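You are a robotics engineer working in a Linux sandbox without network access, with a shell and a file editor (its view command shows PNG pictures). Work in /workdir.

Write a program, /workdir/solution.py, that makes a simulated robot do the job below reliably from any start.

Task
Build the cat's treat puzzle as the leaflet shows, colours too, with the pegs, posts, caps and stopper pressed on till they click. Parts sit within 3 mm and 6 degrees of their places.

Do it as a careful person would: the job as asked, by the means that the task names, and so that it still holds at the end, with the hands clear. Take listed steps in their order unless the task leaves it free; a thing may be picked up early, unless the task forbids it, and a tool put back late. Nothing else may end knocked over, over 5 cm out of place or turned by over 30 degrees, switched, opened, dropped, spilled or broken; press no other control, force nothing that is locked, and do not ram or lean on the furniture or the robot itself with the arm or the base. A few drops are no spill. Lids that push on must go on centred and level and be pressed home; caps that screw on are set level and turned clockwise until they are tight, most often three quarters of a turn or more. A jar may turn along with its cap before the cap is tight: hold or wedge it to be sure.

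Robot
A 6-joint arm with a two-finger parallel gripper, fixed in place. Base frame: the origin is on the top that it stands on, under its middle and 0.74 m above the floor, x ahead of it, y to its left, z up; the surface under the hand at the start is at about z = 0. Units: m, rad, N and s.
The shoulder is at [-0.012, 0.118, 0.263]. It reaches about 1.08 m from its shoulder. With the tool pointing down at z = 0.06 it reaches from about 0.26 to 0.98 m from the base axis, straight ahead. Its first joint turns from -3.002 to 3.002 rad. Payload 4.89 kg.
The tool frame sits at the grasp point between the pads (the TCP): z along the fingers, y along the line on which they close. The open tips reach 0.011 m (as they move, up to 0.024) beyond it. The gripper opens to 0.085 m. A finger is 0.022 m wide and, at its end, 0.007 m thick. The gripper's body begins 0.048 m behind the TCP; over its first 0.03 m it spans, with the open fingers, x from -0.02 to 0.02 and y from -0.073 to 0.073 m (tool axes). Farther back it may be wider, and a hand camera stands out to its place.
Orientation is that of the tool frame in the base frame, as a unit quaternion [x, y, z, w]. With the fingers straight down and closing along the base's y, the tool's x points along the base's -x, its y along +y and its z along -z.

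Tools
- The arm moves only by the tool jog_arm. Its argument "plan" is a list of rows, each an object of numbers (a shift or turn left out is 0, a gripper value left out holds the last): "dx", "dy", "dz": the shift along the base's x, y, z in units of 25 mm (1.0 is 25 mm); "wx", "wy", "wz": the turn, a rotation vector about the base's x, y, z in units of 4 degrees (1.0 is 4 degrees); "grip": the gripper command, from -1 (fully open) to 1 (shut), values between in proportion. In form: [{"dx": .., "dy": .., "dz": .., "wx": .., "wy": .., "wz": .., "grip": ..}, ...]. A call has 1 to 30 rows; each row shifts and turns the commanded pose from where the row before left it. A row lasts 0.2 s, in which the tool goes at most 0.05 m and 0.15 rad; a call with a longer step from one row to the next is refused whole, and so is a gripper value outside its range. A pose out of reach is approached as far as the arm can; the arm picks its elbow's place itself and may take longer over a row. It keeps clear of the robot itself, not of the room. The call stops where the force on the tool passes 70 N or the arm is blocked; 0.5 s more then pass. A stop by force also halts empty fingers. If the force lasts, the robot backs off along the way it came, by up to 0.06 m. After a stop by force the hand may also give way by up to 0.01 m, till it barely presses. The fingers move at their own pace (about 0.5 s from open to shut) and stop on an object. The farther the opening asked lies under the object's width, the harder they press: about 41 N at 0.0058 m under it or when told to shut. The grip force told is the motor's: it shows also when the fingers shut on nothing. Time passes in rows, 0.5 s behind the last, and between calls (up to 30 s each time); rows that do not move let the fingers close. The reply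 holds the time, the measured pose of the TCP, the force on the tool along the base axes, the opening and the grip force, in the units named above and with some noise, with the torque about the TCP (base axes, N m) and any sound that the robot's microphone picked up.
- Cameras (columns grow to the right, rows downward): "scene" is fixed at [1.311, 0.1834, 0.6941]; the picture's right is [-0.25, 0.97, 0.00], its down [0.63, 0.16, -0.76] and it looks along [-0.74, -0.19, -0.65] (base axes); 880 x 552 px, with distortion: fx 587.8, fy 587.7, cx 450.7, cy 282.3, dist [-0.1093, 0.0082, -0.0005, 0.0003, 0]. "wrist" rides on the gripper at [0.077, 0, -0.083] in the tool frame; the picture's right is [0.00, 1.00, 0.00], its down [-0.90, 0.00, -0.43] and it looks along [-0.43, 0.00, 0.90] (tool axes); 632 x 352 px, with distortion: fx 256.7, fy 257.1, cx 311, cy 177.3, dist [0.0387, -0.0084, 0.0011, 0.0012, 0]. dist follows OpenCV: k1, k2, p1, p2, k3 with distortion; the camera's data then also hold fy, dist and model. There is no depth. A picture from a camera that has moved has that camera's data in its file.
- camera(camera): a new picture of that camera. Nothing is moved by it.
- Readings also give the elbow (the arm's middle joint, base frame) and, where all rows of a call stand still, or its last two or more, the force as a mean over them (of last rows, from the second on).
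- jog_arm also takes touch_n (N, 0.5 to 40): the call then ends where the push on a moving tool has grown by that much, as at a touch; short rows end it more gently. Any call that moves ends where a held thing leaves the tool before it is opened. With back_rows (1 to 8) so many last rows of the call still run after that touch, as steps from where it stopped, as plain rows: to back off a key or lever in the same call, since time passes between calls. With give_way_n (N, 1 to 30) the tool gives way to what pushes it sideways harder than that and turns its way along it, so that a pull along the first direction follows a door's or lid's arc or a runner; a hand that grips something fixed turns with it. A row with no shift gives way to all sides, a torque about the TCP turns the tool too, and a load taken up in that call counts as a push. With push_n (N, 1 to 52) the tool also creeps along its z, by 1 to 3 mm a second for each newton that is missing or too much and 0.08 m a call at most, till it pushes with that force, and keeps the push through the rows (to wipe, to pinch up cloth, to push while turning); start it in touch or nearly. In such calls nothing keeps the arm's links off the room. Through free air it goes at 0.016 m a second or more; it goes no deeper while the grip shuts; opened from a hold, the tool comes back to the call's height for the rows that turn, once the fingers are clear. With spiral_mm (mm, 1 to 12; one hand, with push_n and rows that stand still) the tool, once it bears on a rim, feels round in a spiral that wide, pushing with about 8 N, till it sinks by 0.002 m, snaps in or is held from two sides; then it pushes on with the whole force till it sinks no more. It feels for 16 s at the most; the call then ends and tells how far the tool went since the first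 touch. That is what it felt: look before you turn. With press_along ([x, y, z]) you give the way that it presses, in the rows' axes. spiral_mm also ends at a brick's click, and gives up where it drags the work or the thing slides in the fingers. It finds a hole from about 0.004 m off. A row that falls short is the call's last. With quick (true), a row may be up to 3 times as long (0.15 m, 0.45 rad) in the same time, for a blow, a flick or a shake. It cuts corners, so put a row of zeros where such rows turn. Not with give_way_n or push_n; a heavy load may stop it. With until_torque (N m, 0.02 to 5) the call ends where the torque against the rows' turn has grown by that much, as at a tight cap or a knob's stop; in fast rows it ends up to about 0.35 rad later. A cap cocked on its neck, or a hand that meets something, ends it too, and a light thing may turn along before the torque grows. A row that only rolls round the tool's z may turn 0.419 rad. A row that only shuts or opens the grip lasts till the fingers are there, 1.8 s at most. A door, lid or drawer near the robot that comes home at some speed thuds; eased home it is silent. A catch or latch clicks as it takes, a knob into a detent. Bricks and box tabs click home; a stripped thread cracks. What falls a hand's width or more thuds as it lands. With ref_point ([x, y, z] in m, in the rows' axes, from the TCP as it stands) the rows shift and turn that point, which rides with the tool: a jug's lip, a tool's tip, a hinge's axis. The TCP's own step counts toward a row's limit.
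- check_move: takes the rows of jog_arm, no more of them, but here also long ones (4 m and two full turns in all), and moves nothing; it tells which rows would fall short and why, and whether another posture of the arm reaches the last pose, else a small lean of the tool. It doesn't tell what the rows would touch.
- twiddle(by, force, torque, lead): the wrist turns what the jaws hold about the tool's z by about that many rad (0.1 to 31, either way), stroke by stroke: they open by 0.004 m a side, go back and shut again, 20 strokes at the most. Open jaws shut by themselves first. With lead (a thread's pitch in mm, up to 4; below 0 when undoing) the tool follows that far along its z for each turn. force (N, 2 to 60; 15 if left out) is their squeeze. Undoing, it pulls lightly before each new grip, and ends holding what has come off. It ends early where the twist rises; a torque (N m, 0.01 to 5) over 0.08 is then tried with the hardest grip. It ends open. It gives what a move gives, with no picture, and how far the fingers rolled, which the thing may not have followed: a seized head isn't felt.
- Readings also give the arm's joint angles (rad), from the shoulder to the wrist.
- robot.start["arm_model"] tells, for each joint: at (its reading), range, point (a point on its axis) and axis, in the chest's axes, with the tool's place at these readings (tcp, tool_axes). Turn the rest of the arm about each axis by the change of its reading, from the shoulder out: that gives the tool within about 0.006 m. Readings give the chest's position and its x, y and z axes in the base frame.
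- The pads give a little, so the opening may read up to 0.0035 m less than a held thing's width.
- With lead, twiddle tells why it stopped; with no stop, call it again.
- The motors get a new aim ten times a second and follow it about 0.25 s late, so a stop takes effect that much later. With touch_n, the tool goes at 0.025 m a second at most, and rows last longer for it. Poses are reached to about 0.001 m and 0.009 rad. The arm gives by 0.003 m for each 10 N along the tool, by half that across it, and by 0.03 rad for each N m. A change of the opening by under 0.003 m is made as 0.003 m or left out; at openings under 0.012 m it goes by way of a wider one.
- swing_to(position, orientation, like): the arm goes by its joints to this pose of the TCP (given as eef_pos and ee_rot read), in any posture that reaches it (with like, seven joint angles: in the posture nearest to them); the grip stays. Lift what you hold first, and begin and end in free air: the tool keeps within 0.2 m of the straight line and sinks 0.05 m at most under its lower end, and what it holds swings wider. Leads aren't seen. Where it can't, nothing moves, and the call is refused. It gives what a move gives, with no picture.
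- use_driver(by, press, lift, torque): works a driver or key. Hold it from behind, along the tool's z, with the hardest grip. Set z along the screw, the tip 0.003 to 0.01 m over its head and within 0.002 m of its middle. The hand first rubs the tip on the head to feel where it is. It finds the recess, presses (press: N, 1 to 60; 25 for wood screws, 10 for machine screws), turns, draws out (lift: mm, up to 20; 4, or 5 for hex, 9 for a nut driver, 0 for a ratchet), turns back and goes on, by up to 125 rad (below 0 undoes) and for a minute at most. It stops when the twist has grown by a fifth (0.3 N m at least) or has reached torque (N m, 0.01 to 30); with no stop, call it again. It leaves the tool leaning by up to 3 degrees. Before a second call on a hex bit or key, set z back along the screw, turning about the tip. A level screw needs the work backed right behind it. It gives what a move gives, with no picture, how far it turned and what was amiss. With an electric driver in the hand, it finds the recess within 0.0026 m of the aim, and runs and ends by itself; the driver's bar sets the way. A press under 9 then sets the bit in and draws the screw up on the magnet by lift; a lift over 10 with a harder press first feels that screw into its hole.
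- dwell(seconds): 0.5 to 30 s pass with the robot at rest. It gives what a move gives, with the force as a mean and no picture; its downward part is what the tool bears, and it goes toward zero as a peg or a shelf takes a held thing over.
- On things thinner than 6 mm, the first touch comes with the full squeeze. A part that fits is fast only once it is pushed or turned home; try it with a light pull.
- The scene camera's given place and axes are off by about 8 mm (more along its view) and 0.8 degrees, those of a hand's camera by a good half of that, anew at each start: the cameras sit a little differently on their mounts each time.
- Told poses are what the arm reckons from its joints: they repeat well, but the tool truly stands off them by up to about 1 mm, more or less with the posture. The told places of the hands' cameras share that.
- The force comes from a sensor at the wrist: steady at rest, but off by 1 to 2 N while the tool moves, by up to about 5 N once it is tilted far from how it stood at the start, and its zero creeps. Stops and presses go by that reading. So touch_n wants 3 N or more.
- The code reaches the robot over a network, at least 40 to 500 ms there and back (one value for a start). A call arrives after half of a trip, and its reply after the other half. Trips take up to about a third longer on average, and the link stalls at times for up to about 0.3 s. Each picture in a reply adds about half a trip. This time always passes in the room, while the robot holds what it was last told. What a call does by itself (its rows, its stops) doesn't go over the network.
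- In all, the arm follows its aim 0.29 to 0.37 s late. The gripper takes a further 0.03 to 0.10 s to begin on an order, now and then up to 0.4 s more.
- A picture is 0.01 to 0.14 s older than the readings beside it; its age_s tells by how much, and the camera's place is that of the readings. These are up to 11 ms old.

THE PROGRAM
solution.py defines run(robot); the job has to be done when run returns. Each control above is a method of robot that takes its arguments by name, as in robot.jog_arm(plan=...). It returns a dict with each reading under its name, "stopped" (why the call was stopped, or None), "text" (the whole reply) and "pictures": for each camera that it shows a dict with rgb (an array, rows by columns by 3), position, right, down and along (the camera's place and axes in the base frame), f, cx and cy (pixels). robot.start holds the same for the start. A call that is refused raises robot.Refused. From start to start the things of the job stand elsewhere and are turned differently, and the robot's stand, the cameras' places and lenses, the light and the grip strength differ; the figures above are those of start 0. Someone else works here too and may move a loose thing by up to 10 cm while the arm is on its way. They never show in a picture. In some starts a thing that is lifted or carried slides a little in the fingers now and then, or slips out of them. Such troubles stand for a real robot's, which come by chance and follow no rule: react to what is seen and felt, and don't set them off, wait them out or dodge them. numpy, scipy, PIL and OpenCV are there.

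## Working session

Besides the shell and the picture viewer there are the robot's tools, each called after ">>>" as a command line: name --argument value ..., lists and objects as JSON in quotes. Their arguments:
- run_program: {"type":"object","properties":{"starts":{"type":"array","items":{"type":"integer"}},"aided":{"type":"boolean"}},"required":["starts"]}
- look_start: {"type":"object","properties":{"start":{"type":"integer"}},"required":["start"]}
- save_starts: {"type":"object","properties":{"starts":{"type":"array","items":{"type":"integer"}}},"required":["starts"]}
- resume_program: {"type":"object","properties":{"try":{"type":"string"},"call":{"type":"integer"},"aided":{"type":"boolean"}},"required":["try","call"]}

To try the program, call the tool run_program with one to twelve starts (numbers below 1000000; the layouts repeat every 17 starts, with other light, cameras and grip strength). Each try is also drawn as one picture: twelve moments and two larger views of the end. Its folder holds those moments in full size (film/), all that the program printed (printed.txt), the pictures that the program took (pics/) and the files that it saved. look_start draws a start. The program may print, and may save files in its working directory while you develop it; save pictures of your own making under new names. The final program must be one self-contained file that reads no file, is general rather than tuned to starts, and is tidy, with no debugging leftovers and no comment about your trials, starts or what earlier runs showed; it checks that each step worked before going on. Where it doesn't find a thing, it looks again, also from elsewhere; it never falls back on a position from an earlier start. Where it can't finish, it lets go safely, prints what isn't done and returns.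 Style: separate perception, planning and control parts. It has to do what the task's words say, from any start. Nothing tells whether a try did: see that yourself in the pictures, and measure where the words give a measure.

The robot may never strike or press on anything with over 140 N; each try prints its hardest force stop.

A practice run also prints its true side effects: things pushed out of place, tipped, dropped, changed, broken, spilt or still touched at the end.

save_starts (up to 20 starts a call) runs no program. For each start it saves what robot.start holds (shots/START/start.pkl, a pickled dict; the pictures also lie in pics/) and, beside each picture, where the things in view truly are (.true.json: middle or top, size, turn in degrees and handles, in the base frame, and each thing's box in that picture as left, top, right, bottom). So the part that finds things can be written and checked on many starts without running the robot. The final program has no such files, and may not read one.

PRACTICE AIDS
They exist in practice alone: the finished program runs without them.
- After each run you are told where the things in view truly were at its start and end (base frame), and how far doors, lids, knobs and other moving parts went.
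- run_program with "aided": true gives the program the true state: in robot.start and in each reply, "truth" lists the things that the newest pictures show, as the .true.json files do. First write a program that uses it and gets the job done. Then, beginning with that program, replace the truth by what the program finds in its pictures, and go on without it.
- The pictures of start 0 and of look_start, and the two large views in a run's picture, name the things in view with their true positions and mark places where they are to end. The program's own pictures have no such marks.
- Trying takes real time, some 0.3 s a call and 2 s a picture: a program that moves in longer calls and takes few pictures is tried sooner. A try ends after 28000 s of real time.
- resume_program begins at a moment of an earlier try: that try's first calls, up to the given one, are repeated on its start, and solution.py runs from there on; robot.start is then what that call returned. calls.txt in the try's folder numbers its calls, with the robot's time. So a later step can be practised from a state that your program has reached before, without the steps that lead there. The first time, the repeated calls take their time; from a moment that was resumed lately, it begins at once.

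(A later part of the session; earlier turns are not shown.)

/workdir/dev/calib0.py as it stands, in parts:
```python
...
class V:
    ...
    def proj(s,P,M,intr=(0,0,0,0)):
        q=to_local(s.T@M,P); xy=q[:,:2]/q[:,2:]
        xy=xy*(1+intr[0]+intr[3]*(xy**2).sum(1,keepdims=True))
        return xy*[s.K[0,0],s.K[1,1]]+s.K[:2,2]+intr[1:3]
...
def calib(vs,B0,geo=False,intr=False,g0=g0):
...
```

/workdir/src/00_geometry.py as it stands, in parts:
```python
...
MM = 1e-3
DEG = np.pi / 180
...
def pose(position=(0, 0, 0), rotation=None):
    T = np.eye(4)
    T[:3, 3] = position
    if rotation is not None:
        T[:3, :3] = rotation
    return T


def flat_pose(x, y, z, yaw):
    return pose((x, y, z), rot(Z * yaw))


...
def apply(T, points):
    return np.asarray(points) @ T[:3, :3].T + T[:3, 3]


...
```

```bash
cd /workdir
cat > dev/explib.py <<'E'
import numpy as np, pickle, time
from scipy.spatial.transform import Rotation as Rot
def down(yaw, tilt=0):
    return Rot.from_euler('z',yaw,degrees=True)*Rot.from_euler('y',tilt,degrees=True)*Rot.from_quat([0,1,0,0])
class Ex:
    def __init__(s,robot,B,yaw):
        s.robot=robot;s.r=robot.start;s.log=[];s.B=np.r_[B,0];s.yaw=yaw
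        if 'eef_pos' not in s.r: s.r=robot.dwell(seconds=0.5)
    def at(s,x,y,z): return s.B+Rot.from_euler('z',s.yaw,degrees=True).apply([x,y,z])
    def show(s,tag):
        r=s.r; ex={k:v for k,v in r.items() if k not in ('text','clock','eef_pos','ee_rot','ft_force','ft_torque','width','finger_force','joint angles','elbow','chest position','chest axes','truth','pictures',"joints allow a turn about the tool's z of") and v is not None}
        print(tag,r['clock'],r['eef_pos'],r['ft_force'],r['width'],r['finger_force'],ex)
    def move(s,p,R=None,step=0.048,still=0,v=False,**k):
        r=s.r; d=np.array(p)-r['eef_pos']; w=np.zeros(3) if R is None else (R*Rot.from_quat(r['ee_rot']).inv()).as_rotvec()
        n=int(max(1,np.ceil(np.linalg.norm(d)/step),np.ceil(np.linalg.norm(w)/0.145)))
        row=dict(zip(['dx','dy','dz','wx','wy','wz'],map(float,list(d/n/0.025)+list(np.degrees(w)/n/4))))
        s.r=s.robot.jog_arm(plan=[row]*n+[{'dx':0}]*still,**k)
        if v or s.r['stopped'] or np.linalg.norm(np.array(p)-s.r['eef_pos'])>0.004: s.show('move %s'%np.round(p,4))
        return s.r
    def grip(s,w):
        s.r=s.robot.jog_arm(plan=[{'grip':float(1-2*w/0.085)}]);s.show('grip %g'%w)
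    def pic(s,c='wrist',tag=''):
        r=s.robot.camera(camera=c); s.log.append(dict(tag=tag,cam=c,pic=r['pictures'][c],r={k:v for k,v in s.r.items() if k!='pictures'}))
    def look(s,x,y,z,yaw,tilt,dist,tag=''):
        R=down(s.yaw+yaw,tilt); cam=s.at(x,y,z)-dist*R.apply([-0.43,0,0.903])
        s.move(cam-R.apply([0.077,0,-0.083]),R,still=1); s.pic(tag=tag)
    def save(s): pickle.dump(s.log,open('log.pkl','wb'))
E
cat dev/explib.py > solution.py; cat >> solution.py <<'E'
def run(robot):
    e=Ex(robot,[0.502,-0.423],86)
    p=np.array(robot.start['eef_pos']); p[2]=0.36; e.move(p)
    e.look(0,0,.02,-90,25,.38,'b'); e.look(0,-.02,.02,-90,10,.22,'b'); e.look(0,0,.02,-170,0,.27,'b');e.look(0,0,.02,-90,-10,.3,'b');e.look(0,0,.02,0,10,.27,'b')
    e.look(.31,0,.02,-30,25,.3,'t')
    for yaw in (40,0,-45,-90,-135,-180,-225):
        e.look(.31,0.02,.03,yaw,-12 if abs(yaw+90)>50 else 0,.2,'t')
    e.look(.31,-.06,.03,-180,20,.17,'t');e.look(.31,-.06,.03,-90,25,.17,'t')
    e.look(.31,0,.02,-90,25,.4,'t')
    sc=robot.start['pictures']['scene']
    c=sc['position']+0.36*sc['along']+[0,0,-0.10]
    for yaw,t in ((-32,0),(58,0),(13,0)):
        e.move(c,down(yaw,t),still=1); e.pic('scene','g')
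    R=Rot.from_matrix(np.c_[-sc['right'],np.cross(sc['down'],-sc['right']),sc['down']])
    c=sc['position']+0.40*sc['along']+0.12*sc['down']
    for R2 in (R*Rot.from_euler('z',180,degrees=True),R):
        if abs((R2*Rot.from_quat(e.r['ee_rot']).inv()).magnitude())<1.6: break
    e.move(c,R2,still=1); e.pic('scene','g')
    e.move(c,R2*Rot.from_euler('z',-90,degrees=True),still=1); e.pic('scene','g'); e.pic('wrist','g')
    for w in (0.06,0.04,0.02,0.0):
        e.grip(w); e.pic('scene','g'); e.pic('wrist','g')
    e.save()
E
```

```text
(no output)
```

>>> run_program --starts '[5]' --aided true

```text
start 5: the program ran to its end; ended at 68 s after 56 calls; force stops 0; side effects: none; picture: runs/005_start5/film.png
truly, at the start (base frame, m): cat puzzle board middle [0.502, -0.423, 0.011], turned 86.0 degrees; treat cup middle [0.44, -0.803, 0.035], turned 148.0 degrees; red cup cover middle [0.335, -0.747, 0.031], turned 11.0 degrees; treat cup middle [0.449, -0.74, 0.035], turned 89.0 degrees; yellow cup cover middle [0.335, -0.673, 0.031], turned 180.0 degrees; treat cup middle [0.467, -0.662, 0.035], turned -50.0 degrees; blue cup cover middle [0.365, -0.812, 0.031], turned 89.0 degrees; wavy fence middle [0.598, -0.102, 0.026], turned 92.0 degrees; wavy fence middle [0.548, -0.104, 0.026], turned 92.0 degrees; treat tube middle [0.481, -0.026, 0.05], turned 175.0 degrees; tall peg middle [0.638, -0.828, 0.008], turned -39.0 degrees; short peg middle [0.521, -0.801, 0.026], turned 89.0 degrees; tall peg middle [0.522, -0.741, 0.036], turned 89.0 degrees; short peg middle [0.643, -0.644, 0.009], turned -69.0 degrees; tall peg middle [0.523, -0.681, 0.036], turned 89.0 degrees; short peg middle [0.577, -0.682, 0.026], turned 89.0 degrees
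truly, at the end (base frame, m): cat puzzle board middle [0.502, -0.423, 0.011], turned 86.0 degrees; treat cup middle [0.44, -0.803, 0.035], turned 148.0 degrees; wavy fence middle [0.598, -0.102, 0.026], turned 92.0 degrees; wavy fence middle [0.548, -0.104, 0.026], turned 92.0 degrees; treat tube middle [0.481, -0.026, 0.05], turned 175.0 degrees; tall peg middle [0.638, -0.828, 0.008], turned -39.0 degrees; short peg middle [0.521, -0.801, 0.026], turned 89.0 degrees; tall peg middle [0.522, -0.741, 0.036], turned 89.0 degrees; short peg middle [0.643, -0.644, 0.009], turned -69.0 degrees; tall peg middle [0.523, -0.681, 0.036], turned 89.0 degrees; short peg middle [0.577, -0.682, 0.026], turned 89.0 degrees; forked post middle [0.493, -0.176, 0.049], turned 92.0 degrees; forked post middle [0.491, -0.121, 0.049], turned 92.0 degrees; tube stopper middle [0.399, -0.049, 0.02], turned 92.0 degrees; post cap middle [0.403, -0.18, 0.025], turned 92.0 degrees; post cap middle [0.401, -0.125, 0.025], turned 92.0 degrees
grip 0.06 61.8 [0.793, 0.0001, 0.3951] [0.3, -1.8, -1.4] 0.06 0.3 {'mean force': [0.52, -1.84, -1.37]}
grip 0.04 63.5 [0.793, 0.0001, 0.3951] [0.5, -2.1, -1.4] 0.04 0.1 {'mean force': [0.49, -1.87, -1.38]}
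grip 0.02 65.2 [0.7931, 0.0001, 0.395] [0.4, -1.9, -1.2] 0.0199 0.1 {'mean force': [0.5, -1.84, -1.38]}
grip 0 67.1 [0.793, 0.0001, 0.395] [0.5, -1.7, -1.5] 0.0 31.0 {'mean force': [0.5, -1.88, -1.36]}
```

```bash
cd /workdir; cat > dev/a.py <<'E'
import pickle,cv2,numpy as np
L=pickle.load(open('runs/005_start5/log.pkl','rb'))
S=[l for l in L if l['cam']=='scene']
seen={}
for l in L:
    for t in l['r'].get('truth',[]): seen[t['name']]=t
for t in seen.values(): print(t['name'],t['size'],t['foot_top_z'])
ims=[l['pic']['rgb'][:,130:770,::-1] for l in S]
print(len(ims))
ims=[ims[i] for i in (0,1,3,4,7,8)]
cv2.imwrite('dev/z.png',cv2.resize(np.vstack([np.hstack(ims[:3]),np.hstack(ims[3:])]),None,fx=.8,fy=.8,interpolation=cv2.INTER_AREA))
E
python3 dev/a.py
```

```text
cat puzzle board [0.34, 0.22, 0.022] [0.0, 0.022]
treat cup [0.042, 0.042, 0.034] [0.018, 0.052]
red cup cover [0.044, 0.044, 0.026] [0.018, 0.044]
yellow cup cover [0.044, 0.044, 0.026] [0.018, 0.044]
blue cup cover [0.044, 0.044, 0.026] [0.018, 0.044]
wavy fence [0.128, 0.012, 0.04] [0.006, 0.046]
treat tube [0.082, 0.032, 0.064] [0.018, 0.082]
tall peg [0.018, 0.018, 0.06] [0.006, 0.066]
short peg [0.018, 0.018, 0.04] [0.006, 0.046]
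forked post [0.012, 0.03, 0.09] [0.004, 0.094]
tube stopper [0.032, 0.032, 0.017] [0.011, 0.028]
post cap [0.019, 0.037, 0.013] [0.018, 0.031]
9
```

View /workdir/dev/z.png

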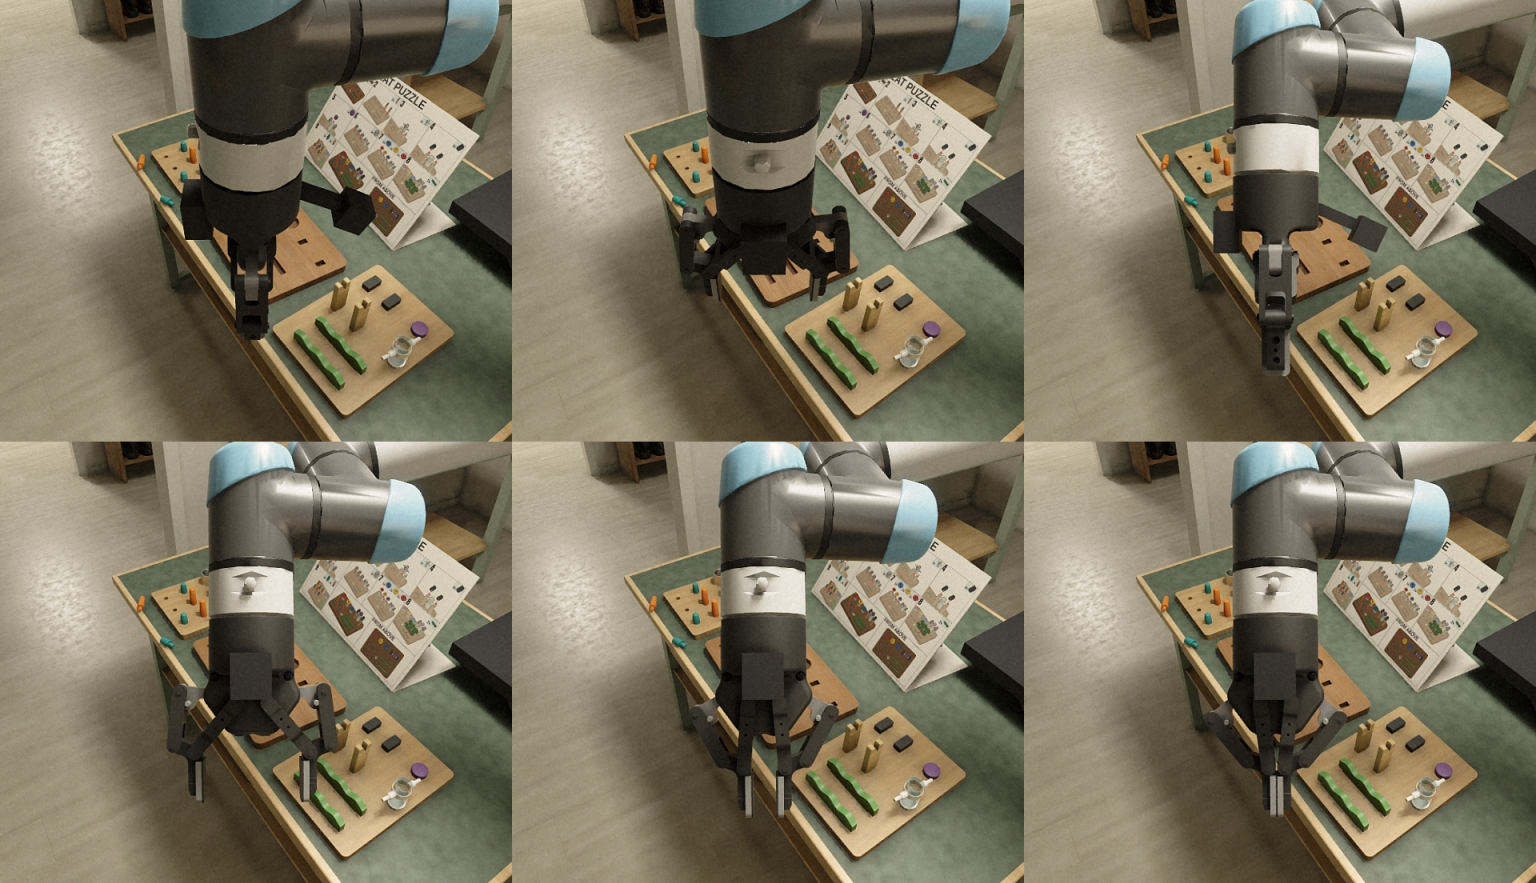

